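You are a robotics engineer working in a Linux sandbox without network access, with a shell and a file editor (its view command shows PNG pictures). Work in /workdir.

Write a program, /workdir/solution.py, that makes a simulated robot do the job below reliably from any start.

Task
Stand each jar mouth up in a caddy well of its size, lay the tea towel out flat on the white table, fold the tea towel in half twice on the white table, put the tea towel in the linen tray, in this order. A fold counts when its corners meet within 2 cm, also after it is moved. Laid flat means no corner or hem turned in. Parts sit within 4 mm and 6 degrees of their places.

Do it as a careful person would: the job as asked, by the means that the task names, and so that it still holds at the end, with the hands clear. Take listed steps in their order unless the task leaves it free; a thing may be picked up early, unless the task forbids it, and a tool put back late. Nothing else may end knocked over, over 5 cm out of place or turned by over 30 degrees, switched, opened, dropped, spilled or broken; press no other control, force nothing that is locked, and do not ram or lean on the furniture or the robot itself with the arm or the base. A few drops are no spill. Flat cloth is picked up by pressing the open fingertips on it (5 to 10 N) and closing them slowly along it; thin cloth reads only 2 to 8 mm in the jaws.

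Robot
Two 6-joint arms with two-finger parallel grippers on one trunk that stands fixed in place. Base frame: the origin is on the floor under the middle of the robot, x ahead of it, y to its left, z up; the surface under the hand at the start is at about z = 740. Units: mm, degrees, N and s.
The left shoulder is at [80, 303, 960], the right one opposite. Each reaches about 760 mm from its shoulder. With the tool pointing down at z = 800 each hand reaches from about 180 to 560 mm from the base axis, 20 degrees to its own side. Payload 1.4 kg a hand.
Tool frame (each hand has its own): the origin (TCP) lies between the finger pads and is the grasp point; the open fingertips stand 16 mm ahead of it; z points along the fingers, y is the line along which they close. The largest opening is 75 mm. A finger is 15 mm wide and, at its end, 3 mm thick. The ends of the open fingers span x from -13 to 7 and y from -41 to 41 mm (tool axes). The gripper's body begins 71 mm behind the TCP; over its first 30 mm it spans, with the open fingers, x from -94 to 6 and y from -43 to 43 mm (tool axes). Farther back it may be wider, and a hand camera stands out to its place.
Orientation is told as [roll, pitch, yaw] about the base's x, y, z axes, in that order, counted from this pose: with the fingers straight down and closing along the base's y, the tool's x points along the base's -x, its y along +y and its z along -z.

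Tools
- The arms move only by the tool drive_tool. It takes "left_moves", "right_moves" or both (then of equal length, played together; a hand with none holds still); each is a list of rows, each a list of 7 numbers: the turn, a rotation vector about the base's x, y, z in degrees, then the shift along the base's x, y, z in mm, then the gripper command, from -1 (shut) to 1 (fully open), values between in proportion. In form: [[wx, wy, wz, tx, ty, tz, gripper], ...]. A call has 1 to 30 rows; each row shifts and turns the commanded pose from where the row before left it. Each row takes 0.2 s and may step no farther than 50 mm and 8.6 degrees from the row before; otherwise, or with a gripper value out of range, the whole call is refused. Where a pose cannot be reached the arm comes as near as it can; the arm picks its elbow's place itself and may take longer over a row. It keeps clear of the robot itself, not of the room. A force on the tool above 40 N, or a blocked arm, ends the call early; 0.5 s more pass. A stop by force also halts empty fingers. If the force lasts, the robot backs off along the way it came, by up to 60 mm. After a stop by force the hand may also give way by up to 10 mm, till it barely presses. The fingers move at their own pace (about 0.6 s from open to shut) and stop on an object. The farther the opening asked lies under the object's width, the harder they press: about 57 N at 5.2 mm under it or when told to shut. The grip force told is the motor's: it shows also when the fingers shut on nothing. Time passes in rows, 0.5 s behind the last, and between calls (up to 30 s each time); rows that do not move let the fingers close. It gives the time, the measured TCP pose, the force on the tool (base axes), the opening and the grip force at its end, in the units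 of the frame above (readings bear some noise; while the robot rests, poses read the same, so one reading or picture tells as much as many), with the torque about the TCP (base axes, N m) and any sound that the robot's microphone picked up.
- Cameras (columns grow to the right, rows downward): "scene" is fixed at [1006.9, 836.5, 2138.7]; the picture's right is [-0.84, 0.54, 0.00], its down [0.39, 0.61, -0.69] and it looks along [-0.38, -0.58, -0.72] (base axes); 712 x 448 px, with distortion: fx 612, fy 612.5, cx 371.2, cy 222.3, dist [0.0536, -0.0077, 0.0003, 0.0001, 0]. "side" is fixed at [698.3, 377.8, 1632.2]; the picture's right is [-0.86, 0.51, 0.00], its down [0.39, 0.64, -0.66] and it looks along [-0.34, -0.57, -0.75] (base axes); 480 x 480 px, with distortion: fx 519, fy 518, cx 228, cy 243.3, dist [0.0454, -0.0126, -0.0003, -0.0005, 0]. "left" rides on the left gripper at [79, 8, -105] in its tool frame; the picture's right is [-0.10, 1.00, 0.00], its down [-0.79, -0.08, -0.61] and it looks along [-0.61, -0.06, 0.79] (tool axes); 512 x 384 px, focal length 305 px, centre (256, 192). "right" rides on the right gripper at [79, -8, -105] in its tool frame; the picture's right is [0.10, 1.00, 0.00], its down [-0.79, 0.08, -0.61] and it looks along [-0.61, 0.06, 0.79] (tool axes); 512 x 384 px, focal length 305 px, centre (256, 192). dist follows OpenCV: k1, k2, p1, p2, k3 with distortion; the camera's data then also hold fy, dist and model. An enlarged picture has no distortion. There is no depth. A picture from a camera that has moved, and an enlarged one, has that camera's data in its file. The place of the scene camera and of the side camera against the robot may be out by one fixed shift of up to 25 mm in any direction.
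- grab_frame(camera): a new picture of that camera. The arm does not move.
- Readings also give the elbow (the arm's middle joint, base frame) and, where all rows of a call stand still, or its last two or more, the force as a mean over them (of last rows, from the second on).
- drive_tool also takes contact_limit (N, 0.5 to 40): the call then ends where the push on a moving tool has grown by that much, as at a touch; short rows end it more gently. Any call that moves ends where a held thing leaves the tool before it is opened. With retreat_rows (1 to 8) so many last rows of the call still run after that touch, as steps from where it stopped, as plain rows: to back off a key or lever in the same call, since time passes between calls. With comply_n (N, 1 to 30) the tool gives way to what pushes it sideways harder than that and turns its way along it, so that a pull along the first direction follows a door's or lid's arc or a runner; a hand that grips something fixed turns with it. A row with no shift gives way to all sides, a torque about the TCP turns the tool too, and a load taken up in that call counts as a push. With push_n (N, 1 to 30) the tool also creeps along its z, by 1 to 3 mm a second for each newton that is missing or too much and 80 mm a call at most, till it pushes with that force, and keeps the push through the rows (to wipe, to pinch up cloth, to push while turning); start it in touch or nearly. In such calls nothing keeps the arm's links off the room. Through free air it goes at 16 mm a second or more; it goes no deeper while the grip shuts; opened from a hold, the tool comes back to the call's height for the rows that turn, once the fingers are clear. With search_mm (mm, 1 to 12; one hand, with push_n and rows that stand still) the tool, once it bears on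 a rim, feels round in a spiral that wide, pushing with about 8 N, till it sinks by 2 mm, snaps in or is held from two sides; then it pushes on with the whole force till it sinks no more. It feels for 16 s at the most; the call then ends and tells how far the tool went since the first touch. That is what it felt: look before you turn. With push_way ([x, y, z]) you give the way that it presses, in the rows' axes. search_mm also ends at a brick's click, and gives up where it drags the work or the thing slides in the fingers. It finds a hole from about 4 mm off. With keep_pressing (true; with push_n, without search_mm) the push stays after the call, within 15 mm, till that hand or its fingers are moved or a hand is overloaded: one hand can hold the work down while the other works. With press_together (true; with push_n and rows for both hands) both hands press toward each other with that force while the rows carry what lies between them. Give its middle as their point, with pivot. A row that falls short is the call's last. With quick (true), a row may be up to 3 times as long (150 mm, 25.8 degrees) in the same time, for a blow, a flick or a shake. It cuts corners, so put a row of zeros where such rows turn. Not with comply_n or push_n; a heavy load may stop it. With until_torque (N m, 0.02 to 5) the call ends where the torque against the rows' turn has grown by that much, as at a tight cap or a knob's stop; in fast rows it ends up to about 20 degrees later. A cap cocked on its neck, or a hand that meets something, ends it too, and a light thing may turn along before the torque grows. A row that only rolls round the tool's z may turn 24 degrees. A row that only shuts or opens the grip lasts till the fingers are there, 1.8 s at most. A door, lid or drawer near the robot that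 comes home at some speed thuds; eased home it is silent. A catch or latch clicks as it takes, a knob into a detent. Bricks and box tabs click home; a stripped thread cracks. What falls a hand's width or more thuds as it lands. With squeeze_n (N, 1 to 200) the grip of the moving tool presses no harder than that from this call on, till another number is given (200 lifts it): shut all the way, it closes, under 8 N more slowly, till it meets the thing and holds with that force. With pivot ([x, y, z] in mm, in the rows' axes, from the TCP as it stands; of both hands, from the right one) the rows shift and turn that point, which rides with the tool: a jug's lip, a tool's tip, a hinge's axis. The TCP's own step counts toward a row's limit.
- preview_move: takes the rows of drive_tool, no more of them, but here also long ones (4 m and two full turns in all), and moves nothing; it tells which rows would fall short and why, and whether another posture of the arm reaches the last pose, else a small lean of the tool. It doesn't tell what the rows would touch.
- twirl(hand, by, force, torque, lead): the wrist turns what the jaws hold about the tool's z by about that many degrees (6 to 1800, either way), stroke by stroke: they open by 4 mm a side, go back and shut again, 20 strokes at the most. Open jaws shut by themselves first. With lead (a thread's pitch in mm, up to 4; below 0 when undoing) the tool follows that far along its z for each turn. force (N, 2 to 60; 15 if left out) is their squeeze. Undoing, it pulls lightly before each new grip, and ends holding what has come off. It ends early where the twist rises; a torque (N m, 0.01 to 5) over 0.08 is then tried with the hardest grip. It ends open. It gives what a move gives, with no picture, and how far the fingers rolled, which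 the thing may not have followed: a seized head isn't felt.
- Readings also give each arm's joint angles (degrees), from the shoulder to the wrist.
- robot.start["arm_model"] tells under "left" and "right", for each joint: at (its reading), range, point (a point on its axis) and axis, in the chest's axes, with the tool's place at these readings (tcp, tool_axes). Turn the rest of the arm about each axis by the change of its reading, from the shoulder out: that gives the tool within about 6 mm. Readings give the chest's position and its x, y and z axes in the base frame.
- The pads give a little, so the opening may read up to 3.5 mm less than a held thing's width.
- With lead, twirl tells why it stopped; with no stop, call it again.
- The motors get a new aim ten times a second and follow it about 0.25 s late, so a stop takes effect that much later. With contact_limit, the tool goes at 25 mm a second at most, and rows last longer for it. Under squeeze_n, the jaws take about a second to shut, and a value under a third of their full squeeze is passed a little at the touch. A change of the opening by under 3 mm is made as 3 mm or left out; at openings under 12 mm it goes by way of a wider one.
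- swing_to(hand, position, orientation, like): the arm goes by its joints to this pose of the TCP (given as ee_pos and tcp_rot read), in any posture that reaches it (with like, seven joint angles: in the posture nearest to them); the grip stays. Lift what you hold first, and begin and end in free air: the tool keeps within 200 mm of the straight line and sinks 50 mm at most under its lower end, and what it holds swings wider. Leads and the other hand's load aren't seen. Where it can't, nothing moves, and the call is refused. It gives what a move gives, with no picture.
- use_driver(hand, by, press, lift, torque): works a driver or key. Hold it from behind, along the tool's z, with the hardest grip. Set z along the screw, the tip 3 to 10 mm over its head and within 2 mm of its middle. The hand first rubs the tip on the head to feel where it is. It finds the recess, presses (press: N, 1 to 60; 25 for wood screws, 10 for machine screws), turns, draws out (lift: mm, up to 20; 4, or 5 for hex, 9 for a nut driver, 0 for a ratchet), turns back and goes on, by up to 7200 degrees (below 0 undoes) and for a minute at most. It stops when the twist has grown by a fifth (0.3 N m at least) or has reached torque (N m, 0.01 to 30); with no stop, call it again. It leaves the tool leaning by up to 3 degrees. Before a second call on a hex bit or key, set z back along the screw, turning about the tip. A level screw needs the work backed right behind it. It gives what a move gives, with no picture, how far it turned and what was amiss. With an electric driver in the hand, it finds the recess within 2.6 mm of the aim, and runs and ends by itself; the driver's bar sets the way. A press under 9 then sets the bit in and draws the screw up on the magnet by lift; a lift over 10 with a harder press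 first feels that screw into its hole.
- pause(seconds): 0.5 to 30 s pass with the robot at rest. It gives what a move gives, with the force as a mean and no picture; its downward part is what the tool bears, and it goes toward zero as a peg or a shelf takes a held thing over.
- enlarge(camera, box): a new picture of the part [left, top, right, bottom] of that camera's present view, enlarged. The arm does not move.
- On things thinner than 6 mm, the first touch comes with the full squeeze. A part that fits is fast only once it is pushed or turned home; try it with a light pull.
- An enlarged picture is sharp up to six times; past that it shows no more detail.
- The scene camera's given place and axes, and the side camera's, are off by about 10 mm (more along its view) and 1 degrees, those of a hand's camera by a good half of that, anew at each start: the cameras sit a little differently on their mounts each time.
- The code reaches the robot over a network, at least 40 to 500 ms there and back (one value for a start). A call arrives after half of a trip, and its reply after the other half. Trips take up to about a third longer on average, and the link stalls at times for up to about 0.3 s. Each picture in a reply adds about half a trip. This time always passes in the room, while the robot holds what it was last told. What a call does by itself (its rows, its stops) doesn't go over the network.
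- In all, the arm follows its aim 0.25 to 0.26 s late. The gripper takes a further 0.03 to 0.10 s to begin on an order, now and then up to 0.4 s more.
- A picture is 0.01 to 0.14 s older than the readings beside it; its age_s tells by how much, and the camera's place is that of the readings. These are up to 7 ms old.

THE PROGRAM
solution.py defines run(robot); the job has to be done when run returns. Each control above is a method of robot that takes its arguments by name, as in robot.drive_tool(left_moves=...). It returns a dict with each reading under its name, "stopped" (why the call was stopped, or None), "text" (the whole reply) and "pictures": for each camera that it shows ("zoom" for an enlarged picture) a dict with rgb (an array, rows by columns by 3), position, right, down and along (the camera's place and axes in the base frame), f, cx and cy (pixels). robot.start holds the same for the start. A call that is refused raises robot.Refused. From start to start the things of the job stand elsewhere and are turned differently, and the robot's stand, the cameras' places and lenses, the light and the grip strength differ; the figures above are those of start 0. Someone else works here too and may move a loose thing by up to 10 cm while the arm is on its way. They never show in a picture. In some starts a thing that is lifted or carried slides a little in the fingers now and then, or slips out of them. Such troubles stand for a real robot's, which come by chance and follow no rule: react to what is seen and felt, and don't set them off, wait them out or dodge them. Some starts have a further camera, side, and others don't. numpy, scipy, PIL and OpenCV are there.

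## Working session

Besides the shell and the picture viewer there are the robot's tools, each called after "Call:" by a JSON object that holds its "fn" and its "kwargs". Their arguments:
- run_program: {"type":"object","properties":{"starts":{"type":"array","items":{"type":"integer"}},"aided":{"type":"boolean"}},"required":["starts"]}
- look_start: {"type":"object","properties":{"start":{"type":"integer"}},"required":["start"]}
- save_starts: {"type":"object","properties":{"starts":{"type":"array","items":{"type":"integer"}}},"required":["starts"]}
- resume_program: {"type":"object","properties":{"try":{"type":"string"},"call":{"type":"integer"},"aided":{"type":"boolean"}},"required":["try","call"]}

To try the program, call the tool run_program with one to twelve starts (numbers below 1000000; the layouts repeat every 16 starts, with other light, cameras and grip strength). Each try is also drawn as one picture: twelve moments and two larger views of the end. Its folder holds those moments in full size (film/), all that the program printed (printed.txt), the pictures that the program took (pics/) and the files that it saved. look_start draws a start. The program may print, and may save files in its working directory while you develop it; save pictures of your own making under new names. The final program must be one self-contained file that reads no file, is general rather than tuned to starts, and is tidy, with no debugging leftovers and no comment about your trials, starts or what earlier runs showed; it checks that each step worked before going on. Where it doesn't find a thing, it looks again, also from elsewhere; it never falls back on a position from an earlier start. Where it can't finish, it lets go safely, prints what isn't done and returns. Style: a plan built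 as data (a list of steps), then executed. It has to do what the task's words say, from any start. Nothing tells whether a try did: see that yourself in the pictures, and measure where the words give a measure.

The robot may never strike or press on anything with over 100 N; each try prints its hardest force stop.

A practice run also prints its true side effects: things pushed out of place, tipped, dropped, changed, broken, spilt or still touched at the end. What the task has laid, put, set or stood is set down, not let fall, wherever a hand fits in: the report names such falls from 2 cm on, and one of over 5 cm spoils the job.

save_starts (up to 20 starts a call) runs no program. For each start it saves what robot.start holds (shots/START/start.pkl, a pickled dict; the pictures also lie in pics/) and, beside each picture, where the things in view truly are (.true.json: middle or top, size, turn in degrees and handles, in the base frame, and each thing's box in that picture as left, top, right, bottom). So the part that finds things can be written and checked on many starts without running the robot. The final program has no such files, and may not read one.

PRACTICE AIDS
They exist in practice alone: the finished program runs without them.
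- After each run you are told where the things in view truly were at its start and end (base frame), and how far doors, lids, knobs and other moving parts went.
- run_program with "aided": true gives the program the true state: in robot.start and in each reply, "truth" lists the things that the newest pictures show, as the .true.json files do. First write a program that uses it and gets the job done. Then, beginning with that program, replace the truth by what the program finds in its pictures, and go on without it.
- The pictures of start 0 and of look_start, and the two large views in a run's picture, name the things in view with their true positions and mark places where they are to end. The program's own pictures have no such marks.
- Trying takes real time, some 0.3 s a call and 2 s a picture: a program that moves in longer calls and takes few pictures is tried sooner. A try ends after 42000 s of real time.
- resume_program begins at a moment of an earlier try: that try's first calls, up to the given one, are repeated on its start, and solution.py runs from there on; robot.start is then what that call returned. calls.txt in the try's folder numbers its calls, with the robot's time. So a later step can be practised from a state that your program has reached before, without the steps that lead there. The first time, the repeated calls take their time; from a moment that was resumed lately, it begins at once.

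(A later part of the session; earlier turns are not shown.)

View /workdir/view/b.png

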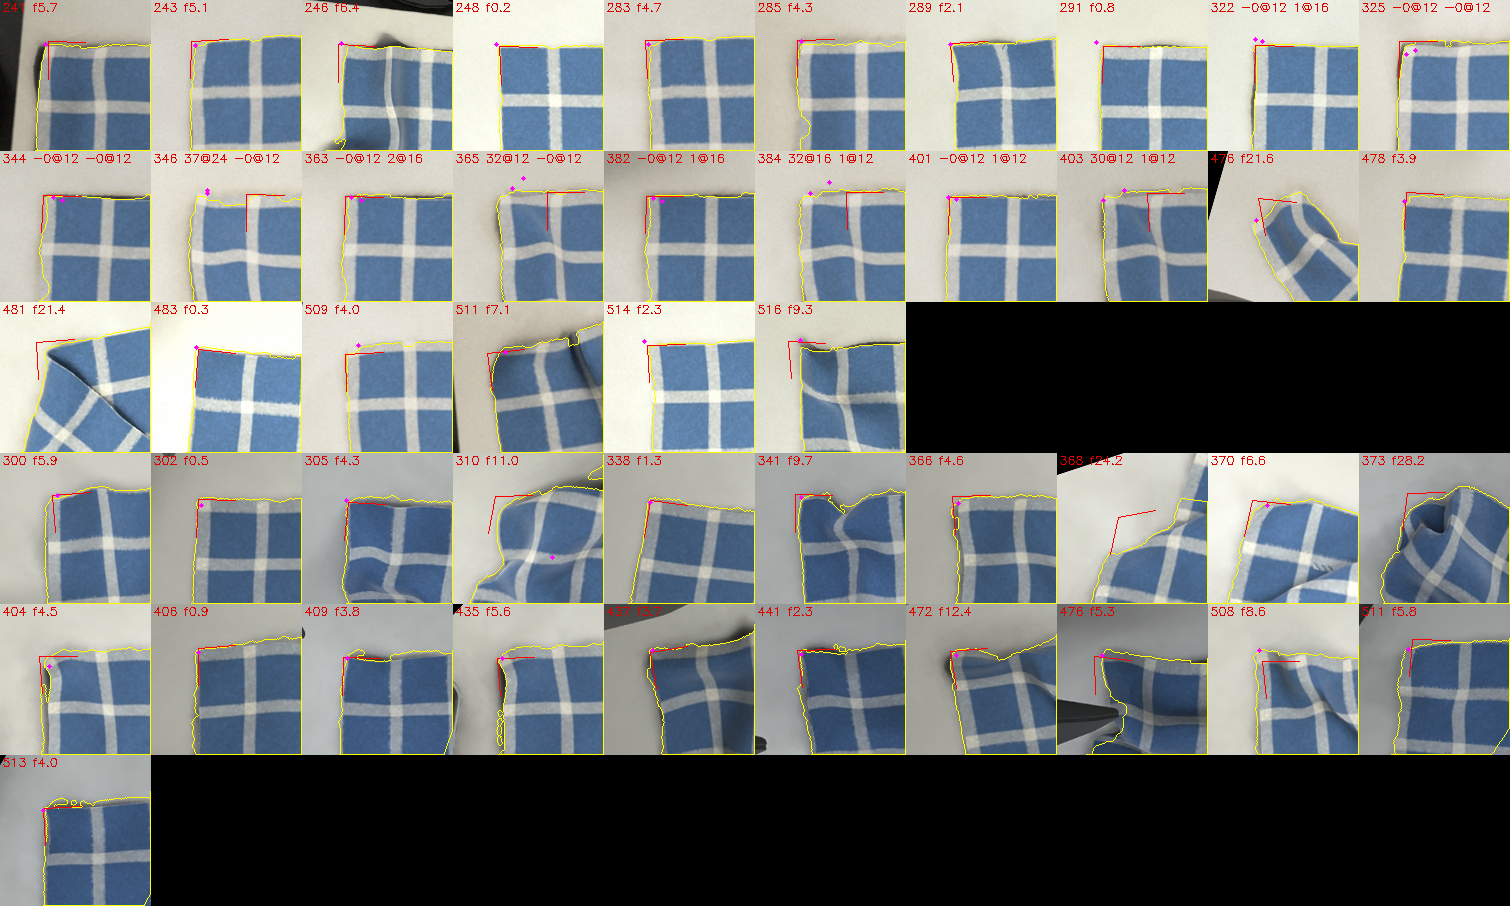

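View /workdir/view/a.png

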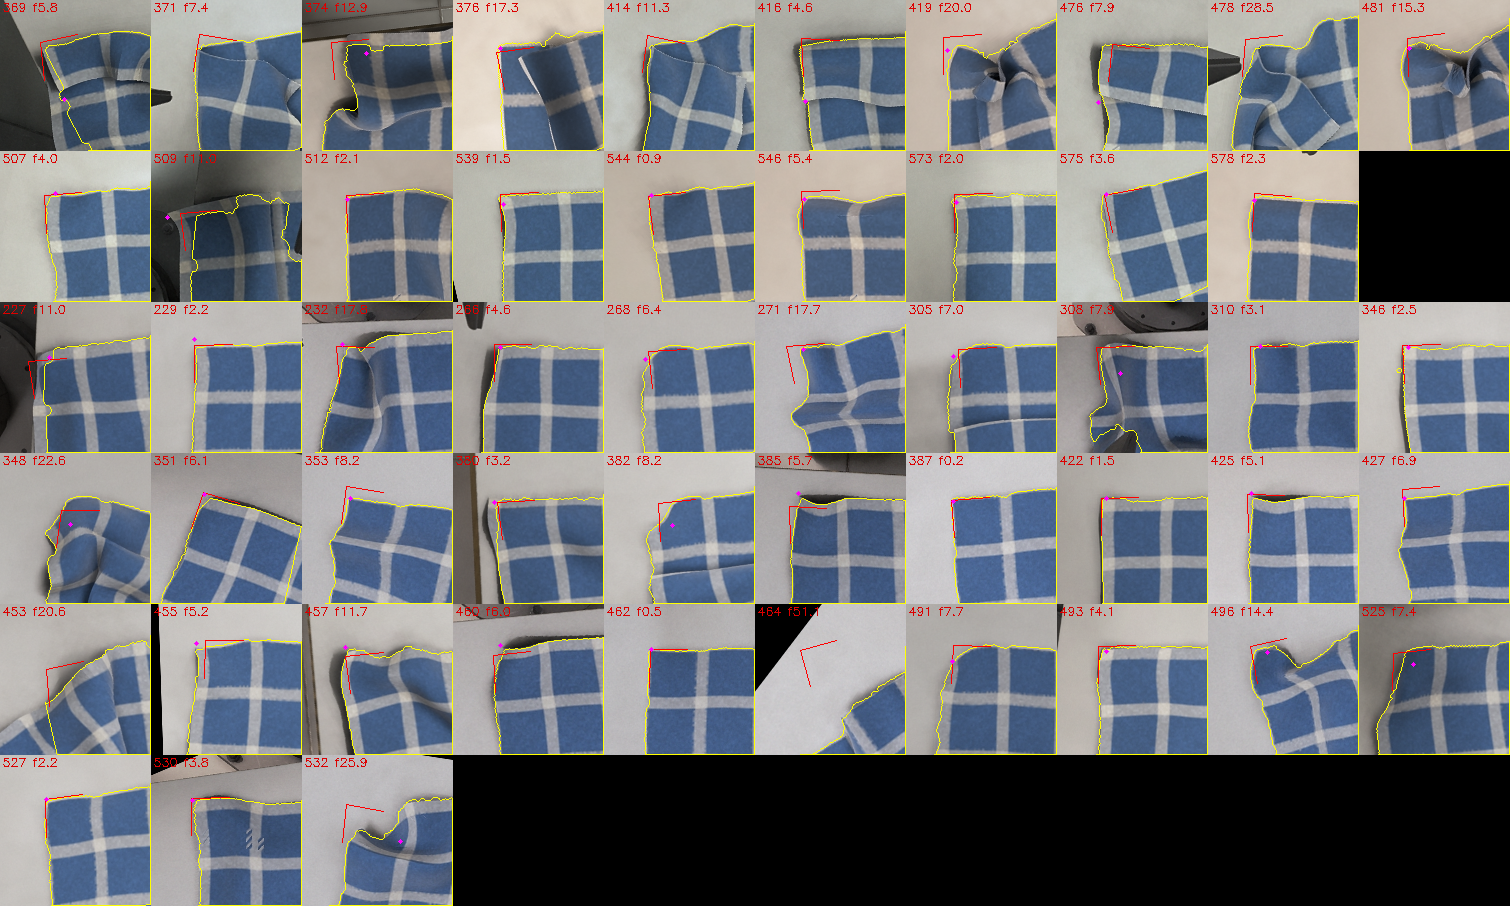

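```bash
cd /workdir; python3 dev/pick.py 6 091 49:279,306,332,366,411,473 52:178,204,231,263,290,316 55:174,199,222,256,289,322 58:189,215,239,265,289,312; cp view/a.png view/b.png
```

```text
(no output)
```

View /workdir/view/b.png

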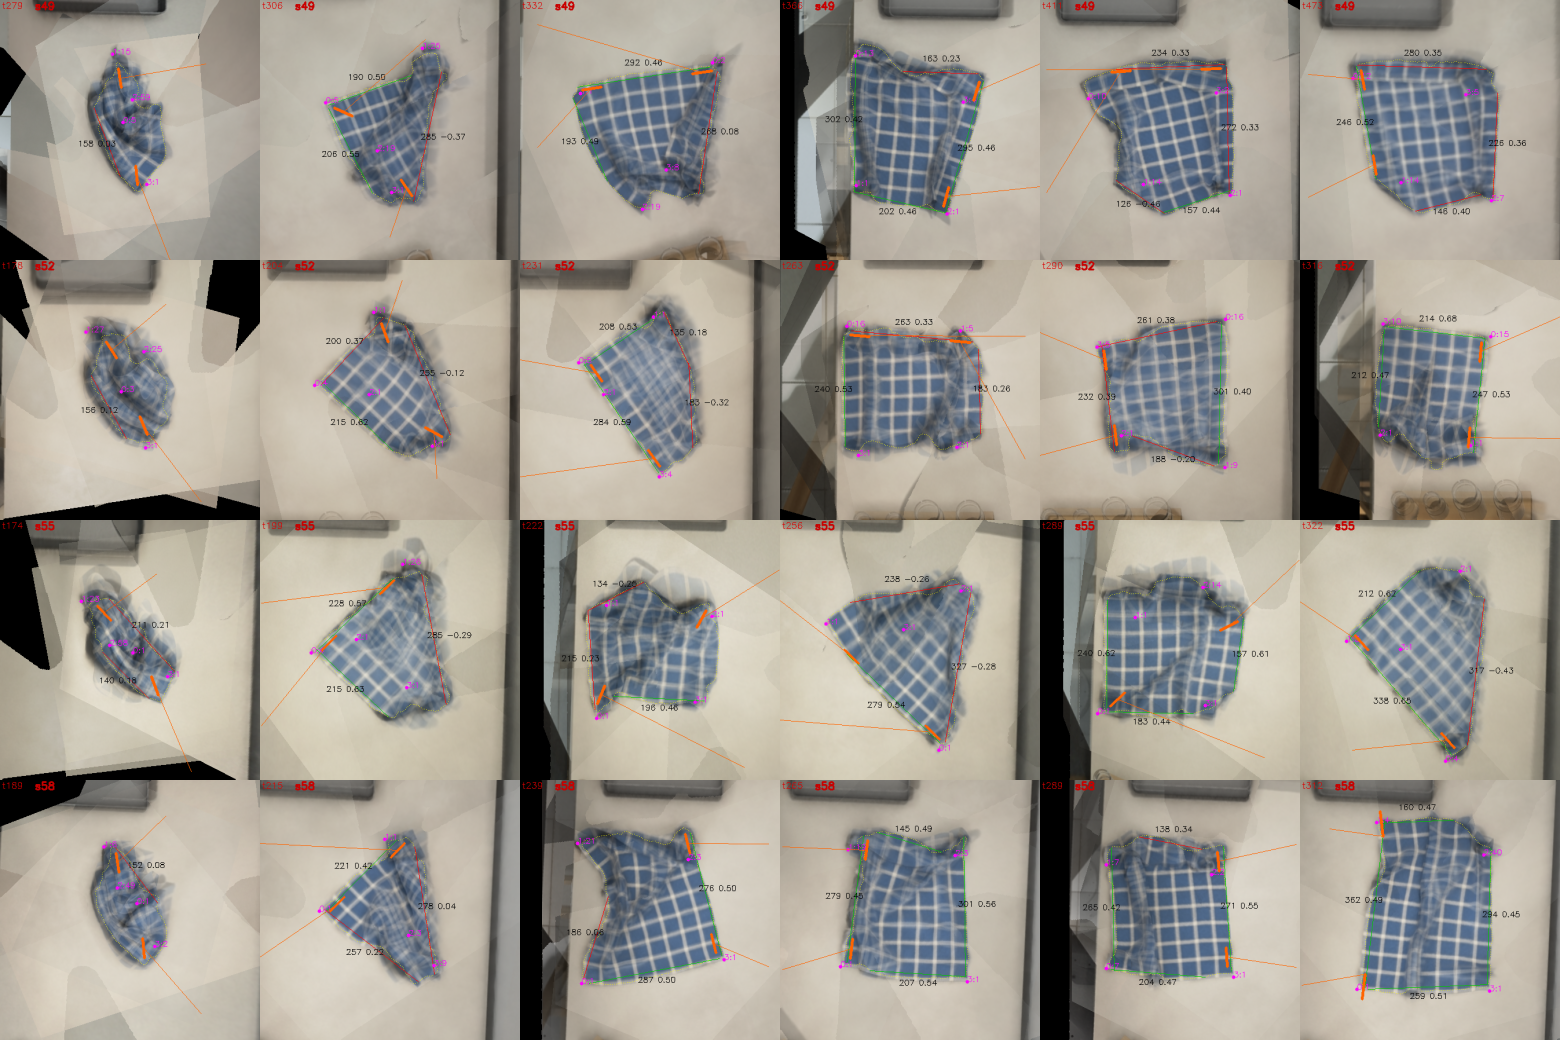

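```bash
cd /workdir
grep -n "PINCH =" dev/old/src_0400/72*; sed -n '/^def corner_grip/,/^def middle_lines/p' dev/old/src_0400/74*; sed -n '/def spread(self)/,/def halve/p' dev/old/src_0400/74*; cat src/50_station.py src/45_room.py
```

```text
31:CORNER_PINCH = Pinch(opening=54, lead=27, strictness=3, within=6, drop=28, cant=2.5 * DEG)
32:TIP_PINCH = Pinch(opening=70, lead=35, strictness=0.5, within=10, drop=28, depth=52, cant=3 * DEG)
33:TOP_LAYER_PINCH = Pinch(opening=42, lead=0, strictness=3, within=4, drop=25)
34:MIDDLE_PINCH = Pinch(opening=42, lead=0, strictness=6, within=2.5, drop=13, drag=120, force=7)
35:DOUBLE_CORNER_PINCH = Pinch(opening=64, lead=32, strictness=6, within=3, drop=20, force=6, bulk=1, cant=3.2 * DEG, firmness=5)
36:CREASE_PINCH = Pinch(opening=72, lead=0, strictness=12, within=2.5, drop=10, drag=140, force=8, cant=-3 * DEG)
40:TOWING_PINCH = Pinch(opening=54, lead=27, strictness=6, within=4, drop=16, depth=31, force=8, bulk=3, cant=4 * DEG)
def corner_grip(towel, end, along, inward, depth):
    """Where to pinch the corner from which a hem runs `along`."""
    x, y = np.array([along, inward]) @ (towel.points - end).T
    across = y[(abs(x - depth) < 8) & (y > -25)].min(initial=25) + GRIP_INWARD
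    return end + across * inward + along * (x[(abs(y - across) < 6) & (x > -25)].min(initial=25) + depth)


def hem_spreads(station, towel, start, end, kind):
    along = unit(end - start)
    grips = np.array([corner_grip(towel, point, way * along, left_of(along), kind.depth) for point, way in ((start, 1), (end, -1))])
    size = (TOWEL_LENGTH, TOWEL_WIDTH) if norm(end - start) > TOWEL_WIDTH + 15 else (TOWEL_WIDTH, TOWEL_LENGTH)
    return lays(station, grips, (-along, along), unit(grips[1] - grips[0]), size, kind, size[0] - 2 * kind.depth + 25)


def tip_spreads(station, towel, tips, kind):
    """Ways to stretch the towel between two of its tips or, by one tip, to bring it within reach of both hands."""
    outwards = np.array([unit(tip - towel.points[norm(towel.points - tip) < 70].mean(axis=0)) for tip in tips])
    grips = tips - kind.depth * outwards
    if len(tips) == 1:
        return lays(station, grips, outwards, left_of(outwards[0]), (TOWEL_WIDTH / 2, TOWEL_LENGTH), kind)
    return [option for order in ([0, 1], [1, 0]) for option in lays(
        station, grips[order], outwards[order], unit(grips[order[1]] - grips[order[0]]),
        (TOWEL_LENGTH + 50, TOWEL_WIDTH), kind, TOWEL_LENGTH + 45)]


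def spreads(station, towel, held, peeling=False):
    """Lists of ways to open the towel, the most promising first; none takes it just where it was last held."""
    def is_new(*points):
        return any(norm(held - point).min(initial=1e3) > 75 for point in points)

    hems = [hem for hem in towel.hems()
            if hem.alignment > 0.28 and 220 < norm(hem.end - hem.start) < 1.05 * TOWEL_LENGTH and is_new(hem.start, hem.end)]
    for drag in (CORNER_PINCH.drag, 20, -70):
        kind = replace(TOP_LAYER_PINCH if peeling else CORNER_PINCH, drag=drag)
        yield [replace(option, cost=option.cost + hem.flaw / 8) for hem in hems
               for option in hem_spreads(station, towel, hem.start, hem.end, kind)]
    pairs = sorted(itertools.combinations(towel.tips(), 2), key=lambda pair: -norm(pair[0] - pair[1]))
    for tips in [pair for pair in pairs if is_new(*pair)][:3] + [[tip] for tip in towel.tips()]:
        yield tip_spreads(station, towel, np.array(tips), TOP_LAYER_PINCH if peeling else TIP_PINCH)


def middle_lines(corners):
    def spread(self):
        peeling = False
        for _ in range(10):
            if FLAT.fits(self.towel):
                return
            peeling = not peeling and self.towel.area < 0.62 * TOWEL_AREA and self.towel.raggedness < 30
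            self.haul(spreads(self.station, self.towel, self.held, peeling))
        if not FLAT.fits(self.towel):
            raise Trouble("the tea towel does not come to lie flat")

    def halve(self):
# -------------------------------------------------------------------------- getting about, looking

FOLDED = np.array([0, -35, 115, 75, 0, 0]) * DEG


class Station:
    """The robot at its table: safe travel, pictures and the calibration."""

    def __init__(self, robot):
        self.rig, self.random = Rig(robot), np.random.default_rng(0)
        self.arms = self.rig.arms
        hands = {arm.name: arm for arm in self.arms}
        self.cameras = {name: Camera(name, picture, hands.get(name))
                        for name, picture in robot.start["pictures"].items()}
        self.forget()

    def forget(self):
        """Drops all that has been learnt of the room and the cameras."""
        self.room = Room()
        self.fixed = [camera for camera in self.cameras.values() if not camera.arm]
        self.calibration = Calibration(self.arms, self.cameras.values())

    def clearance(self, arm, joints, opening=FULL_OPENING, ignore=()):
        """Distance from an arm to the room and to the other arm as it stands."""
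        other = self.rig.other(arm)
        return np.minimum(self.room.clearance(arm, joints, opening, ignore),
                          gap_between(arm, joints, other, other.joints, (opening, other.width)) - 5)

    def route(self, arm, goal, ignore=()):
        """A joint path to the goal that keeps clear, by way of raised postures if need be."""
        start, opening = arm.joints, max(arm.opening, arm.width)
        ends = self.clearance(arm, np.array([start, goal]), opening, ignore)

        def detours(q):
            position, tool = arm.forward(q)
            poses = [position + 50 * UP, position + 110 * UP, position - 70 * tool[:, 2] + 40 * UP]
            postures = [q] + [arm.inverse(p, tool) for p in poses]
            postures += [q + np.array([swivel * arm.side, -lift, 0, 0, 0, 0]) * DEG
                         for swivel, lift in ((0, 15), (0, 30), (10, 3), (25, 0), (25, 20), (-25, 10))]
            postures += [np.append(q[0] + swivel * arm.side * DEG, FOLDED[1:]) for swivel in (0, 35)]
            return [p for p in postures if p is q or arm.slack(p) > 0]

        def length(vias):
            return abs(np.diff([start, *vias, goal], axis=0)).max(axis=1).sum()

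        narrow = None
        for vias in sorted(itertools.product(detours(start), detours(goal)), key=length):
            legs = zip((start, *vias), (*vias, goal))
            path = np.vstack([np.linspace(a, b, int(abs(b - a).max() / (2.5 * DEG)) + 2) for a, b in legs])
            way = np.concatenate([[0], np.cumsum(norm(np.diff(arm.forward(path)[0], axis=0)))])
            needed = np.minimum(22, np.minimum(ends[0] + 0.1 * way, ends[1] + 0.1 * (way[-1] - way)) - 3)
            gaps = self.clearance(arm, path, opening, ignore)
            if (gaps > needed).all():
                return path
            if narrow is None and (gaps > np.minimum(needed - 3, 10)).all():
                narrow = path
        if narrow is None:
            raise Trouble(f"the {arm.name} arm has no clear way")
        return narrow

    def travel(self, arm, goal, ignore=(), speed=1.0, rest=1):
        if abs(goal - arm.joints).max() > 1.5 * DEG:
            self.rig.follow({arm: self.route(arm, goal, ignore)}, speed, rest=rest)

    def visit(self, arm, postures):
        """Travels to the first of some postures to which there is a clear way; returns its number."""
        for number, posture in enumerate(postures[:6]):
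            try:
                path = self.route(arm, posture)
            except Trouble:
                continue
            if abs(posture - arm.joints).max() > 1.5 * DEG:
                self.rig.follow({arm: path}, rest=2)
            return number
        raise Trouble(f"the {arm.name} arm has no clear way")

    def park(self, *arms, showing=np.zeros((0, 3))):
        """Folds arms away, each where it hides least of some points from the fixed cameras."""
        waiting = list(arms or self.arms)
        for number, arm in enumerate(waiting):
            postures = FOLDED + np.outer([55, 90, 125, 20], [arm.side * DEG, 0, 0, 0, 0, 0])
            centres, radii = arm.balls(postures, arm.width)
            cost = 0.03 * abs(postures - arm.joints).max(axis=1) + [0, 0.03, 0.06, 0.06]
            for camera in self.fixed if len(showing) else ():
                eye = camera.pose()[0]
                beside = norm(np.cross(centres[:, :, None] - eye, unit(showing - eye)))
                cost += (beside < radii[:, None] + 15).any(axis=1).mean(axis=1)
            try:
                self.visit(arm, postures[np.argsort(cost + 9 * (self.clearance(arm, postures) < 25))])
            except Trouble:
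                if number:
                    raise
                waiting += [self.rig.other(arm), arm]

    def let_go(self, *arms):
        """Opens hands and lifts those that are low off whatever is under them."""
        for arm in arms or self.arms:
            if arm.opening < FULL_OPENING:
                self.rig.set_jaws({arm: min(max(arm.width + 18, 45), FULL_OPENING)})
            position, tool = arm.pose
            path = arm.inverse(np.linspace(position, at_height(position, SAFE_HEIGHT + 45), 12), tool)
            path = path[np.minimum.accumulate(arm.slack(path)) > min(arm.slack(arm.joints), 0) - 2 * DEG]
            if position[2] < SAFE_HEIGHT + 35:
                self.rig.follow({arm: path}, speed=0.4)
            arm.opening = FULL_OPENING

    def look(self, camera, around=None):
        """A new view; with points `around`, enlarged to what holds them, or None if they are out of sight."""
        if around is not None:
            pixels = camera.pixels(around, camera.pose())
            low, high = (np.clip(edge, 0, camera.size).astype(int) for edge in (pixels.min(0), pixels.max(0)))
            if (high - low).min() < 12:
                return None
            if (camera.size / (high - low)).min() > 1.3:
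                reply = self.rig.call("enlarge", camera=camera.name, box=[*low.tolist(), *high.tolist()])
                return View(camera, reply["pictures"]["zoom"], self.arms)
        return View(camera, self.rig.call("grab_frame", camera=camera.name)["pictures"][camera.name], self.arms)

    def watch(self, around):
        """Views of some points from the fixed cameras."""
        return [view for view in (self.look(camera, around) for camera in self.fixed) if view]

    def viewpoints(self, arm, points, weights=1.0, margin=15):
        """Clear postures that show much of some points, and how steeply they show each (0: not at all)."""
        camera = self.cameras[arm.name]
        joints = self.random.uniform([-1.1, -0.9, 0.7, 0, -0.6, -1.75], [1.1, 1.2, 2.6, 1.45, 0.6, 1.75], (12000, 6))
        joints[:, 0] += bearing(points.mean(axis=0) - arm.base)
        joints = joints[arm.slack(joints) > 0]
        eyes, axes = arm.camera(joints)
        seen = camera.clear_of_fingers(points, (eyes, axes), margin)
        best = np.argsort(-(seen * weights).sum(axis=1), kind="stable")[:500]
        best = best[self.clearance(arm, joints[best]) > 28]
        sight = unit(eyes[best, None] - points)
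        steepness = seen[best] * sight[..., 2]
        for z in (TRUNK_BOTTOM, TRUNK_TOP):
            crossing = points + sight * (z - points[:, 2:]) / np.maximum(sight[..., 2:], 1e-3)
            steepness *= (abs(crossing[..., :2] - TRUNK_MIDDLE) > TRUNK_HALF).any(axis=-1) | (eyes[best, 2:] < z)
        return joints[best], steepness

    def overlook(self, arms, points, enlarged=False):
        """Views, one for each arm listed, that together show as much of some points as can be."""
        views, times_seen = [], np.zeros(len(points))
        for arm in arms:
            weights = 1 / (1 + 3 * times_seen) ** 2
            joints, steepness = self.viewpoints(arm, points, weights)
            if not steepness.any():
                continue
            gain = np.sqrt(steepness) @ weights * (1 - 0.03 * abs(joints - arm.joints).max(axis=1))
            order = np.argsort(-gain)
            times_seen += steepness[order[self.visit(arm, joints[order])]]
            views.append(self.look(self.cameras[arm.name], surroundings(points, 30) if enlarged else None))
        return [view for view in views if view]


def surroundings(points, margin, rise=0.0):
    """The corners of boxes around points, for choosing what to enlarge."""
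    steps = np.array(list(itertools.product((-margin, margin), (-margin, margin), (0, rise))))
    return (np.reshape(points, (-1, 1, 3)) + steps).reshape(-1, 3)


# ---------------------------------------------------------------------------------------- the room

SAFE_RADIUS, SAFE_HEIGHT = 490.0, TABLE_Z + 105


class Room:
    """What is known to stand around the robot."""

    def __init__(self):
        self.table = self.tray = self.caddy = self.jars = None
        self.towel = np.zeros((0, 2))

    @property
    def free_wells(self):
        return [well for well in range(len(WELL_PLACES)) if all(jar.well != well for jar in self.jars)]

    def move_caddy(self, place):
        self.caddy.place[:] = place
        for jar in self.jars:
            if jar.well is not None:
                jar.foot = well_foot(self.caddy, jar.well)

    def from_towel(self, points):
        """Level distance from points to the towel, as it was last seen."""
        return KDTree(self.towel).query(points[..., :2])[0]

    def floor(self, point):
        """The height at which things lie there."""
        return TRAY_FLOOR if self.tray.outside(point) < 0 else TABLE_Z

    def open_table(self, points):
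        """How far the bare table reaches round points on it."""
        return np.min([self.free_space(points), self.tray.outside(points), -self.table.outside(points)], axis=0)

    def before_wall(self, points):
        """How far points lie short of the wall, which runs along the table's far edge."""
        away = self.table.axes[:, 1] * np.sign(self.table.axes[:, 1] @ self.table.middle)
        return TABLE_HALF[1] - (points - self.table.middle) @ away

    def free_space(self, points, ignore=()):
        """Distance from points to the nearest thing, the table's top aside."""
        height = points[..., 2]
        beside = abs(points[..., :2] - TRUNK_MIDDLE) - TRUNK_HALF
        gaps = [outside_prism(outside_prism(beside[..., 0], beside[..., 1]),
                              np.maximum(height - TRUNK_TOP, TRUNK_BOTTOM - height)),
                norm(points[..., :2] - MAST_PLACE) - MAST_RADIUS - 30]
        if self.table:
            gaps.append(self.before_wall(points))
        if self.caddy and self.caddy not in ignore:
            gaps.append(outside_prism(self.caddy.outside(points), height - CADDY_TOP))
        if self.tray:
            gaps.append(outside_prism(abs(self.tray.outside(points) + 2) - 2, height - TRAY_TOP))
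        if self.jars is None:
            gaps.append(height - SAFE_HEIGHT)
        for jar in self.jars or ():
            if jar not in ignore:
                gaps.append(jar.distance(points))
        return np.min(gaps, axis=0)

    def clearance(self, arm, joints, opening=FULL_OPENING, ignore=(), lift=0.0):
        """Distance from an arm to the nearest thing.

        The fingertips may touch the table, and count as higher by `lift` against all else.
        """
        centres, radii = arm.balls(joints, opening)
        over_table = centres[..., 2] - TABLE_Z + np.where(radii < 6, 25, 0)
        gaps = np.minimum(self.free_space(centres + np.outer(radii < 9, lift * UP), ignore), over_table)
        if not self.table:
            gaps = np.minimum(gaps, SAFE_RADIUS - norm((centres - arm.base)[..., :2]))
        return np.minimum((gaps - radii).min(axis=-1), arm.own_gap(centres, radii))


def gap_between(arm, joints, other, other_joints, openings=(FULL_OPENING, FULL_OPENING)):
    """Distance between the two arms, as they are or, if that is less, as the robot reads them."""
    return np.minimum(*(ball_gap(*arm.balls(joints - share * arm.offset, openings[0]),
                                 *other.balls(other_joints - share * other.offset, openings[1])) for share in (0, 1)))


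def ball_gap(mine, my_radii, theirs, their_radii):
    squares = ((mine ** 2).sum(-1)[..., :, None] + (theirs ** 2).sum(-1)[..., None, :]
               - 2 * mine @ np.swapaxes(theirs, -1, -2))
    sway = LIMB_SWAY * (np.arange(len(my_radii)) >= HAND_COUNT)
    return (np.sqrt(np.maximum(squares, 0)) - (my_radii + sway)[:, None] - their_radii - sway).min(axis=(-1, -2))
```

```bash
cd /workdir; cat > dev/t82.py <<'E'
# transitions of corner errors over spread hauls
import sys,re,glob,numpy as np
rows=[]
for run in sys.argv[1:]:
  for d in sorted(glob.glob('/workdir/runs/%s_*'%run)):
    last=None; haul=None; pinch=None
    for l in open(d+'/out.txt'):
        l=l.replace('array(','').replace('.,',',').replace('.])',']').replace("'",''); l=re.sub(r'[ ,]+',' ',l).replace('[ ','[').strip()
        m=re.match(r'\[(\d+) \d+s r(\d+) c(\d+)\] (.*)',l)
        if not m: continue
        t=m.group(4)
        if t.startswith('HAUL'): haul=t
        elif t.startswith('done'): done=np.array([int(x) for x in re.findall(r'-?\d+',t)[:12]]).reshape(4,3)
        elif t.startswith('see_towel'):
            a=re.search(r'\((t\d+) area (\S+) seen \S+ rag (\d+) sides (\[.*?\]) true (\[.*?\]) (\[.*?\]) err (\[.*?\]) (\S+)\)',t)
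            if not a: continue
            g=a.groups(); cur=(g[0],float(g[7]),g[6],g[5])
            if last and haul and ('CORNER' in haul or 'TOP_L' in haul or 'TIP' in haul) and cur[1]>.86:
                P=np.array([int(x) for x in re.findall(r'-?\d+',haul.split('turn')[1])]); turn=P[0]; P=P[1:].reshape(-1,2,2)
                held=[int(np.linalg.norm(done[:,:2]-p[1],axis=1).argmin()) for p in P]
                print(d[-11:],last[0],'%.2f'%last[1],last[2] if last[1]>.86 else '-','>',haul.split()[2][:3],haul.split()[3],'turn',turn,'endx',P[:,1,0].mean().round(),'held',sorted(held),'>',cur[0],cur[1],cur[2],'z',cur[3])
            last=cur; haul=None
E
python3 dev/t82.py 076 091
```

```text
076_start33 t209 0.55 - > COR c7.3 turn 32 endx 291.0 held [0, 3] > t231 0.98 [13 4 4 3] z [-2 1 1 8]
076_start34 t192 0.42 - > COR c7.2 turn 40 endx 256.0 held [0, 3] > t227 0.98 [6 7 2 2] z [5 1 1 2]
076_start36 t228 0.58 - > COR c3.9 turn -29 endx 306.0 held [0, 1] > t251 0.98 [7 4 2 5] z [10 3 1 1]
076_start36 t657 0.65 - > COR c2.2 turn -4 endx 638.0 held [2, 3] > t688 0.9 [11 7 10 19] z [13 1 1 1]
076_start36 t688 0.90 [11 7 10 19] > COR c6.9 turn 22 endx 306.0 held [0, 1] > t717 0.87 [14 12 8 69] z [3 7 1 1]
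076_start36 t717 0.87 [14 12 8 69] > COR c4.1 turn -7 endx 678.0 held [2, 3] > t745 0.89 [19 8 13 49] z [2 15 1 1]
076_start36 t818 0.55 - > COR c7.9 turn -38 endx 286.0 held [1, 2] > t844 0.95 [4 3 17 34] z [10 5 1 1]
076_start37 t273 0.79 - > COR c7.4 turn -15 endx 592.0 held [2, 3] > t295 0.97 [7 36 11 12] z [9 1 5 1]
076_start37 t295 0.97 [7 36 11 12] > COR c16.1 turn 1 endx 282.0 held [0, 1] > t319 0.88 [12 42 9 24] z [15 1 5 1]
076_start37 t319 0.88 [12 42 9 24] > COR c2.2 turn -2 endx 592.0 held [2, 3] > t342 0.99 [9 12 5 20] z [11 1 6 1]
076_start37 t369 0.83 - > COR c2.3 turn -2 endx 592.0 held [2, 3] > t395 0.99 [1 10 0 5] z [10 4 2 1]
076_start37 t415 0.76 - > COR c7.8 turn -9 endx 261.0 held [1, 2] > t450 0.97 [4 7 7 27] z [16 9 2 1]
076_start38 t292 0.84 - > COR c4.2 turn -16 endx 669.0 held [0, 3] > t321 0.99 [1 10 3 1] z [2 11 1 1]
076_start38 t321 0.99 [1 10 3 1] > COR c8.2 turn 4 endx 257.0 held [1, 2] > t351 0.87 [4 15 15 4] z [1 1 7 1]
076_start38 t351 0.87 [4 15 15 4] > COR c4.2 turn 1 endx 669.0 held [0, 3] > t373 0.99 [11 9 3 7] z [1 1 1 1]
076_start39 t437 0.84 - > COR c8.2 turn -1 endx 256.0 held [1, 2] > t459 0.99 [6 2 5 24] z [1 1 11 1]
076_start39 t459 0.99 [6 2 5 24] > COR c4.4 turn -2 endx 668.0 held [0, 3] > t488 0.97 [8 4 6 13] z [13 1 8 1]
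076_start39 t488 0.97 [8 4 6 13] > COR c8.4 turn 6 endx 256.0 held [1, 2] > t516 0.87 [8 23 13 26] z [1 7 13 1]
076_start39 t516 0.87 [8 23 13 26] > COR c4.2 turn -4 endx 668.0 held [0, 3] > t547 1.0 [10 8 5 9] z [1 1 9 1]
076_start40 t286 0.61 - > COR c4.3 turn -37 endx 296.0 held [0, 1] > t308 0.97 [9 3 3 39] z [1 11 1 1]
076_start40 t308 0.97 [9 3 3 39] > COR c2.0 turn 0 endx 606.0 held [2, 3] > t331 0.97 [5 11 4 15] z [5 12 7 1]
076_start40 t331 0.97 [5 11 4 15] > COR c4.6 turn 1 endx 296.0 held [0, 1] > t358 0.96 [15 6 8 35] z [1 11 4 4]
076_start40 t358 0.96 [15 6 8 35] > COR c2.1 turn -4 endx 606.0 held [2, 3] > t387 0.99 [4 8 6 11] z [4 11 8 24]
076_start40 t387 0.99 [4 8 6 11] > COR c4.6 turn 0 endx 296.0 held [0, 1] > t416 0.97 [10 10 5 56] z [2 16 1 1]
076_start40 t416 0.97 [10 10 5 56] > COR c4.3 turn -10 endx 667.0 held [2, 3] > t441 0.89 [5 11 34 25] z [2 16 1 6]
076_start40 t441 0.89 [5 11 34 25] > COR c4.0 turn 10 endx 296.0 held [0, 1] > t463 1.0 [7 8 7 29] z [3 16 1 1]
076_start40 t463 1.00 [7 8 7 29] > COR c2.1 turn 2 endx 606.0 held [2, 3] > t492 0.98 [7 9 4 26] z [2 15 4 1]
076_start40 t492 0.98 [7 9 4 26] > COR c4.7 turn -1 endx 296.0 held [0, 1] > t522 0.92 [38 15 7 27] z [1 19 1 1]
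076_start40 t522 0.92 [38 15 7 27] > COR c2.0 turn -3 endx 606.0 held [2, 3] > t548 0.98 [9 7 3 18] z [3 17 7 1]
076_start40 t568 0.97 [10 15 3 17] > COR c5.0 turn 4 endx 667.0 held [1, 2] > t601 0.98 [7 7 11 22] z [2 15 7 1]
076_start40 t630 0.78 - > COR c4.1 turn 11 endx 667.0 held [1, 2] > t654 0.94 [1 14 11 77] z [6 27 8 1]
076_start40 t680 0.68 - > COR c4.1 turn 10 endx 667.0 held [1, 2] > t704 0.97 [6 7 5 28] z [8 8 2 1]
076_start40 t704 0.97 [6 7 5 28] > COR c8.3 turn 7 endx 255.0 held [0, 3] > t734 0.99 [4 11 5 6] z [10 12 2 13]
076_start40 t1009 0.67 - > COR c4.1 turn 24 endx 667.0 held [0, 1] > t1031 0.94 [4 61 7 5] z [1 12 6 6]
076_start40 t1031 0.94 [4 61 7 5] > COR c4.0 turn 9 endx 296.0 held [2, 3] > t1055 0.96 [4 61 7 8] z [1 6 3 6]
076_start40 t1077 0.85 - > COR c4.0 turn 6 endx 296.0 held [2, 3] > t1101 0.97 [6 50 11 10] z [1 10 2 2]
076_start47 t228 0.84 - > COR c5.9 turn -8 endx 257.0 held [0, 1] > t257 0.9 [11 12 5 37] z [1 1 1 1]
076_start47 t257 0.90 [11 12 5 37] > COR c2.8 turn -2 endx 587.0 held [2, 3] > t284 0.99 [2 12 13 8] z [1 1 1 4]
076_start47 t304 0.82 - > COR c6.1 turn -20 endx 628.0 held [0, 3] > t330 0.96 [12 5 5 8] z [4 1 1 6]
076_start47 t560 0.43 - > TOP c6.1 turn -2 endx 628.0 held [0, 3] > t603 0.89 [23 15 4 33] z [1 11 8 2]
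076_start47 t630 0.83 - > COR c5.6 turn -10 endx 628.0 held [0, 3] > t659 0.92 [25 13 4 13] z [1 12 9 8]
076_start47 t659 0.92 [25 13 4 13] > COR c10.5 turn -2 endx 216.0 held [1, 2] > t681 0.94 [17 11 2 22] z [1 10 9 1]
076_start47 t681 0.94 [17 11 2 22] > COR c5.6 turn 3 endx 628.0 held [0, 3] > t711 0.93 [5 12 4 25] z [1 11 2 1]
076_start47 t711 0.93 [5 12 4 25] > COR c10.5 turn -4 endx 216.0 held [1, 2] > t740 0.88 [10 12 4 19] z [1 10 1 1]
076_start47 t740 0.88 [10 12 4 19] > COR c5.6 turn 4 endx 628.0 held [0, 3] > t769 0.94 [10 14 4 16] z [1 10 3 6]
076_start47 t769 0.94 [10 14 4 16] > COR c10.5 turn -3 endx 216.0 held [1, 2] > t796 0.96 [12 8 7 16] z [1 12 10 1]
076_start47 t1053 0.74 - > COR c5.7 turn 2 endx 628.0 held [0, 1] > t1076 0.87 [4 34 5 37] z [2 1 1 1]
076_start47 t1076 0.87 [4 34 5 37] > COR c4.7 turn -8 endx 257.0 held [2, 3] > t1106 0.95 [2 26 8 27] z [3 13 1 1]
076_start47 t1106 0.95 [2 26 8 27] > COR c3.0 turn 2 endx 587.0 held [0, 1] > t1132 0.97 [2 29 12 8] z [1 3 1 1]
076_start47 t1132 0.97 [2 29 12 8] > COR c5.4 turn -3 endx 257.0 held [2, 3] > t1159 0.88 [8 35 7 15] z [5 1 1 13]
076_start47 t1159 0.88 [8 35 7 15] > COR c2.8 turn -5 endx 587.0 held [0, 1] > t1183 0.94 [3 35 4 10] z [3 1 1 8]
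076_start47 t1206 0.85 - > COR c2.8 turn 0 endx 587.0 held [0, 1] > t1234 0.98 [7 20 8 13] z [2 10 1 11]
076_start47 t1234 0.98 [7 20 8 13] > COR c5.4 turn -4 endx 257.0 held [2, 3] > t1264 0.87 [11 26 8 4] z [1 10 1 1]
076_start47 t1264 0.87 [11 26 8 4] > COR c2.8 turn -2 endx 587.0 held [0, 1] > t1290 0.98 [4 15 6 6] z [2 11 1 1]
091_start49 t504 0.65 - > COR c2.1 turn 19 endx 620.0 held [2, 3] > t536 0.98 [3 38 2 3] z [1 1 1 17]
091_start49 t536 0.98 [3 38 2 3] > COR c2.8 turn 1 endx 620.0 held [2, 3] > t570 0.99 [4 32 3 3] z [1 1 1 13]
091_start51 t224 0.84 - > TOP c3.9 turn -4 endx 662.0 held [1, 2] > t263 0.95 [3 6 3 40] z [14 1 8 1]
091_start51 t377 0.69 - > TOP c3.7 turn -1 endx 662.0 held [1, 2] > t419 0.97 [7 19 6 6] z [5 1 1 2]
091_start51 t450 0.70 - > COR c3.7 turn -4 endx 662.0 held [1, 2] > t488 0.92 [0 15 5 63] z [4 1 19 1]
091_start51 t488 0.92 [0 15 5 63] > TOP c19.4 turn -77 endx 331.0 held [0, 1] > t519 0.95 [5 24 9 39] z [1 1 8 1]
091_start54 t204 0.48 - > TOP c6.1 turn 29 endx 257.0 held [0, 3] > t238 0.95 [5 7 1 6] z [8 5 1 1]
091_start54 t238 0.95 [5 7 1 6] > COR c3.7 turn -4 endx 629.0 held [1, 2] > t280 0.99 [3 6 4 8] z [6 7 1 2]
091_start54 t473 0.70 - > COR c6.1 turn 12 endx 257.0 held [1, 2] > t506 0.93 [5 17 10 7] z [1 1 18 1]
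091_start55 t322 0.61 - > TOP c3.5 turn 21 endx 304.0 held [0, 1] > t345 0.93 [25 11 3 94] z [1 1 1 1]
091_start56 t378 0.78 - > TOP c3.4 turn -15 endx 302.0 held [0, 1] > t414 0.9 [40 13 8 34] z [1 1 1 14]
091_start57 t261 0.54 - > TOP c4.7 turn 80 endx 617.0 held [1, 2] > t297 0.9 [10 6 8 78] z [1 3 4 1]
091_start57 t297 0.90 [10 6 8 78] > COR c4.1 turn 7 endx 617.0 held [1, 2] > t335 0.96 [4 16 3 52] z [1 10 13 1]
091_start57 t363 0.69 - > COR c5.0 turn 55 endx 570.0 held [0, 1] > t401 0.98 [12 8 6 2] z [2 7 1 1]
091_start57 t401 0.98 [12 8 6 2] > COR c5.7 turn 9 endx 266.0 held [2, 3] > t432 0.92 [8 11 3 9] z [1 6 1 1]
091_start57 t469 0.76 - > TOP c4.0 turn 54 endx 580.0 held [0, 1] > t502 0.95 [23 11 8 60] z [1 14 1 3]
091_start58 t312 0.78 - > COR c3.9 turn 2 endx 280.0 held [0, 1] > t346 0.89 [2 6 8 1] z [1 1 8 1]
091_start58 t381 0.66 - > TOP c3.1 turn -52 endx 583.0 held [2, 3] > t403 0.91 [13 8 4 12] z [1 1 3 1]
091_start58 t474 0.78 - > COR c3.5 turn 4 endx 280.0 held [0, 1] > t511 0.88 [2 12 41 89] z [1 1 1 1]
091_start59 t238 0.59 - > TOP c11.3 turn 24 endx 648.0 held [1, 2] > t285 0.99 [2 23 5 2] z [4 12 1 1]
091_start59 t441 0.85 - > TOP c8.1 turn -49 endx 316.0 held [1, 2] > t481 0.91 [5 47 5 7] z [7 1 15 8]
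091_start59 t481 0.91 [5 47 5 7] > TOP c15.8 turn -1 endx 667.0 held [0, 3] > t516 0.97 [4 17 16 28] z [4 14 4 9]
091_start60 t218 0.83 - > COR c4.9 turn -10 endx 280.0 held [0, 1] > t258 0.91 [30 9 3 71] z [1 1 1 1]
091_start60 t258 0.91 [30 9 3 71] > COR c2.2 turn 9 endx 584.0 held [2, 3] > t293 0.89 [52 9 8 30] z [1 1 1 1]
091_start60 t293 0.89 [52 9 8 30] > TOP c4.5 turn -6 endx 280.0 held [0, 1] > t334 0.87 [49 20 11 47] z [6 4 1 1]
```

```bash
cd /workdir; cat dev/t60.py | head -60; cat dev/jr.py | head -70; cat dev/t72.py | head -50; cat dev/lg.py
```

```text
from t57 import *
def tell(st):
    r=st.room; print('table',r.table.place.round(2),'tray',r.tray.place.round(2),'caddy',r.caddy.place.round(2))
def whole(path,m,f):
    st,known=pickle.load(open('/workdir/runs/'+path,'rb')); print(path); tell(st)
    for j in st.room.jars:
        if j.well is None: j.well=st.room.free_wells[0]
    st.room.move_caddy(st.room.caddy.place.copy())
    print('  halve'); h,t=chain(st,T(m,f*DEG,194,155),halvings,halving_cost,(194,155))
    if not h: return
    way=unit(at_height(sum(p.sweep for p in h.pulls.values()),0.)); m=np.mean([p.track[-1] for p in h.pulls.values()],0)-77*way
    print('  double'); h,t=chain(st,T(m,bearing(way),95,155),doublings,doubling_cost,(95,155))
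    if not h: return
    way=unit(at_height(h.pulls[h.arms[1]].sweep,0.)); m=np.mean([p.track[-1] for p in h.pulls.values()],0)-58*way
    print('  tow'); chain(st,T(m,bearing(t.closed)+h.turn,96,78),towings,towing_cost,(96,78))
cases={'a':[('026_start1/t325.pk',[430,0],0),('026_start13/step1.pk',[430,-150],45),('026_start27/step0.pk',[430,100],90)],
'b':[('019_start0/step0.pk',[430,-100],45),('026_start3/step1.pk',[430,0],90),('026_start28/step1.pk',[430,0],90),('026_start10/step1.pk',[430,0],0)]}
for c in cases[sys.argv[1]]:
    try: whole(*c)
    except Exception as e:
        import traceback; print(traceback.format_exc()[-600:])
def truth_map(st,robot):
    tt=[t for t in robot.known.values() if t['name']=='white table'][0]; T=Landmark.table([*tt['top'][:2],tt['yaw']*DEG])
    return lambda p: st.room.table.to_room(T.to_own(np.array(p,float)))
def jar_truth(robot,st,m):
    f=truth_map(st,robot); js=robot.thing('washed'); c=robot.known['jar caddy']
    if not js: return None
    t=min(js,key=lambda t:norm(f(t['centre'])-m.arm.pose[0])); C=Landmark.caddy([*c['centre'][:2],(c['yaw']+90)*DEG])
    return ((C.to_own(np.array(t['centre']))-[WELL_PLACES[m.well or 0],0,m.kind.height/2+774])@C.axes.T).round(),t['tilt'],c['centre'][:2],c['yaw']
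def trace_jars(robot,st):
    trace('measure_jar',lambda r,v,k,f,*a:((r[0]-f).round(1),round(float(r[2]),2)) if norm(r[0]-f)>4 or r[2]<.36 else ...)
    trace('measure_caddy',lambda r,*a:(r[0][:3].round(1),round(float(r[1]),2)))
    trace('next_transfer',lambda t,p:(t.jar.kind.name,t.jar.foot,t.goal.well,t.arm.name,np.array([t.lean,t.pick_yaw,t.place_yaw])/DEG,round(t.merit,1)),JarPlanner)
    for n in('enter','seat'): trace(n,lambda r,m,*a:(r,(m.foot-m.mouth).round(),jar_truth(robot,st,m)),JarMove)
    trace('run',lambda r,m:jar_truth(robot,st,m),JarMove)
    trace('check_grip',lambda r,m:'SLID' if r else ...,JarMove)
    trace('look_for_jars',lambda r,st:[(j.kind.name,j.foot.round(),j.well,(np.array(j.tilt)/DEG).round()) for j in st.room.jars])
    trace('fit_fallen_jar',lambda r,*a:(r[0].middle.round(),(r[0].tilt/DEG).round(),round(r[1],2),[(truth_map(st,robot)(t['centre']).round(),t['tilt']) for t in robot.thing('washed') if t['tilt']>5]))
    trace('resync',lambda r,*a:'',Rig)
import sys,pickle; sys.path.insert(0,'/workdir/dev')
from lg import *; from sol import *
S=pickle.load(open('/tmp/cs.pk','rb')); n=int(sys.argv[1]); ims=[]
for s in [s for s in S if len(s['g'])==n][int(sys.argv[2]):][:int(sys.argv[3])]:
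    c=s['true'][list(s['g'])]; v=s['view']; R=55 if n>1 else 45; N={1:170,2:220,4:300}[n]
    u=np.linspace(-R,R,N); P=c.mean(0)+np.stack([*np.meshgrid(u,-u),np.zeros((N,N))],-1)
    im=np.ascontiguousarray(sample(v.rgb,v.project(P),0)[...,::-1])
    for k,p in zip(s['g'],c):
        q=v.on_plane(v.project(p),c.mean(0)[2])-c.mean(0); xy=(int((q[0]+R)*N/2/R),int((R-q[1])*N/2/R)); cv2.circle(im,xy,2,(255,0,255),-1); cv2.putText(im,'%d:%.0f'%(k,p[2]-740),xy,0,.4,(255,0,255),1)
    cv2.putText(im,'%s %s %.0fdeg %.0f'%(s['run'][5:],s['tag'],np.arccos(unit(v.position-c[0])[2])/DEG,norm(v.position-c[0])),(3,12),0,.4,(0,0,220),1); ims.append(im)
C={1:9,2:7,4:5}[n]; ims+=[0*ims[0]]*(-len(ims)%C); cv2.imwrite('/workdir/view/a.png',np.vstack([np.hstack(ims[i:i+C]) for i in range(0,len(ims),C)]))
import pickle,cv2,numpy as np,glob,sys
sys.path.insert(0,'/workdir/dev')
np.set_printoptions(precision=2,suppress=True,linewidth=200)
def load(run,decode=True):
    out=[]
    with open(f'/workdir/runs/{run}/log.pk','rb') as f:
        while True:
            try: n,k,r=pickle.load(f)
            except EOFError: break
            if decode:
                for p in r['pictures'].values(): p['rgb']=cv2.imdecode(p['rgb'],1)
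            out.append((n,k,r))
    return out
def state(run):
    import sol
    S=pickle.load(open(f'/workdir/runs/{run}/state.pk','rb'))
    for vs in S[1:]:
        for v in vs:
            if not hasattr(v,'filled'): v.filled=(v.rgb.max(2)>0).astype(np.uint8) if not v.camera.arm else np.ones(v.rgb.shape[:2],np.uint8)
            v.refresh()
    return S
def to_mine(st,n):
    """rigid map truth->my frame from the caddy"""
    import truth,sol
    c=truth.things(n%16)[0]; T=sol.Landmark.caddy([*c['centre'][:2],np.radians(c['yaw']+90)])
    a=sol.bearing(st.room.caddy.middle)-sol.bearing(T.middle); R=sol.turn_about(2,a); d=st.room.caddy.middle-R@T.middle
    return lambda p:R@np.array(p,float)+d, a
ALL=[0,1,2,3,4,5,6,8,10,11,13,15]
def logviews(run,st):
    """all pictures of a run as Views under st's calibration"""
    import sol
    out={}
    for i,(n,k,r) in enumerate(load(run)):
        if 'left_ee_pos' in r:
            for a in st.arms:
                old=a.read; a.take(r); a.sense=np.where(abs(a.read-old)>0.002,np.sign(a.read-old),a.sense)
        if n in('grab_frame','enlarge'): out[i]=sol.View(st.cameras[k['camera']],list(r['pictures'].values())[0],st.arms); out[i].truth=r.get('truth')
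    return out
```

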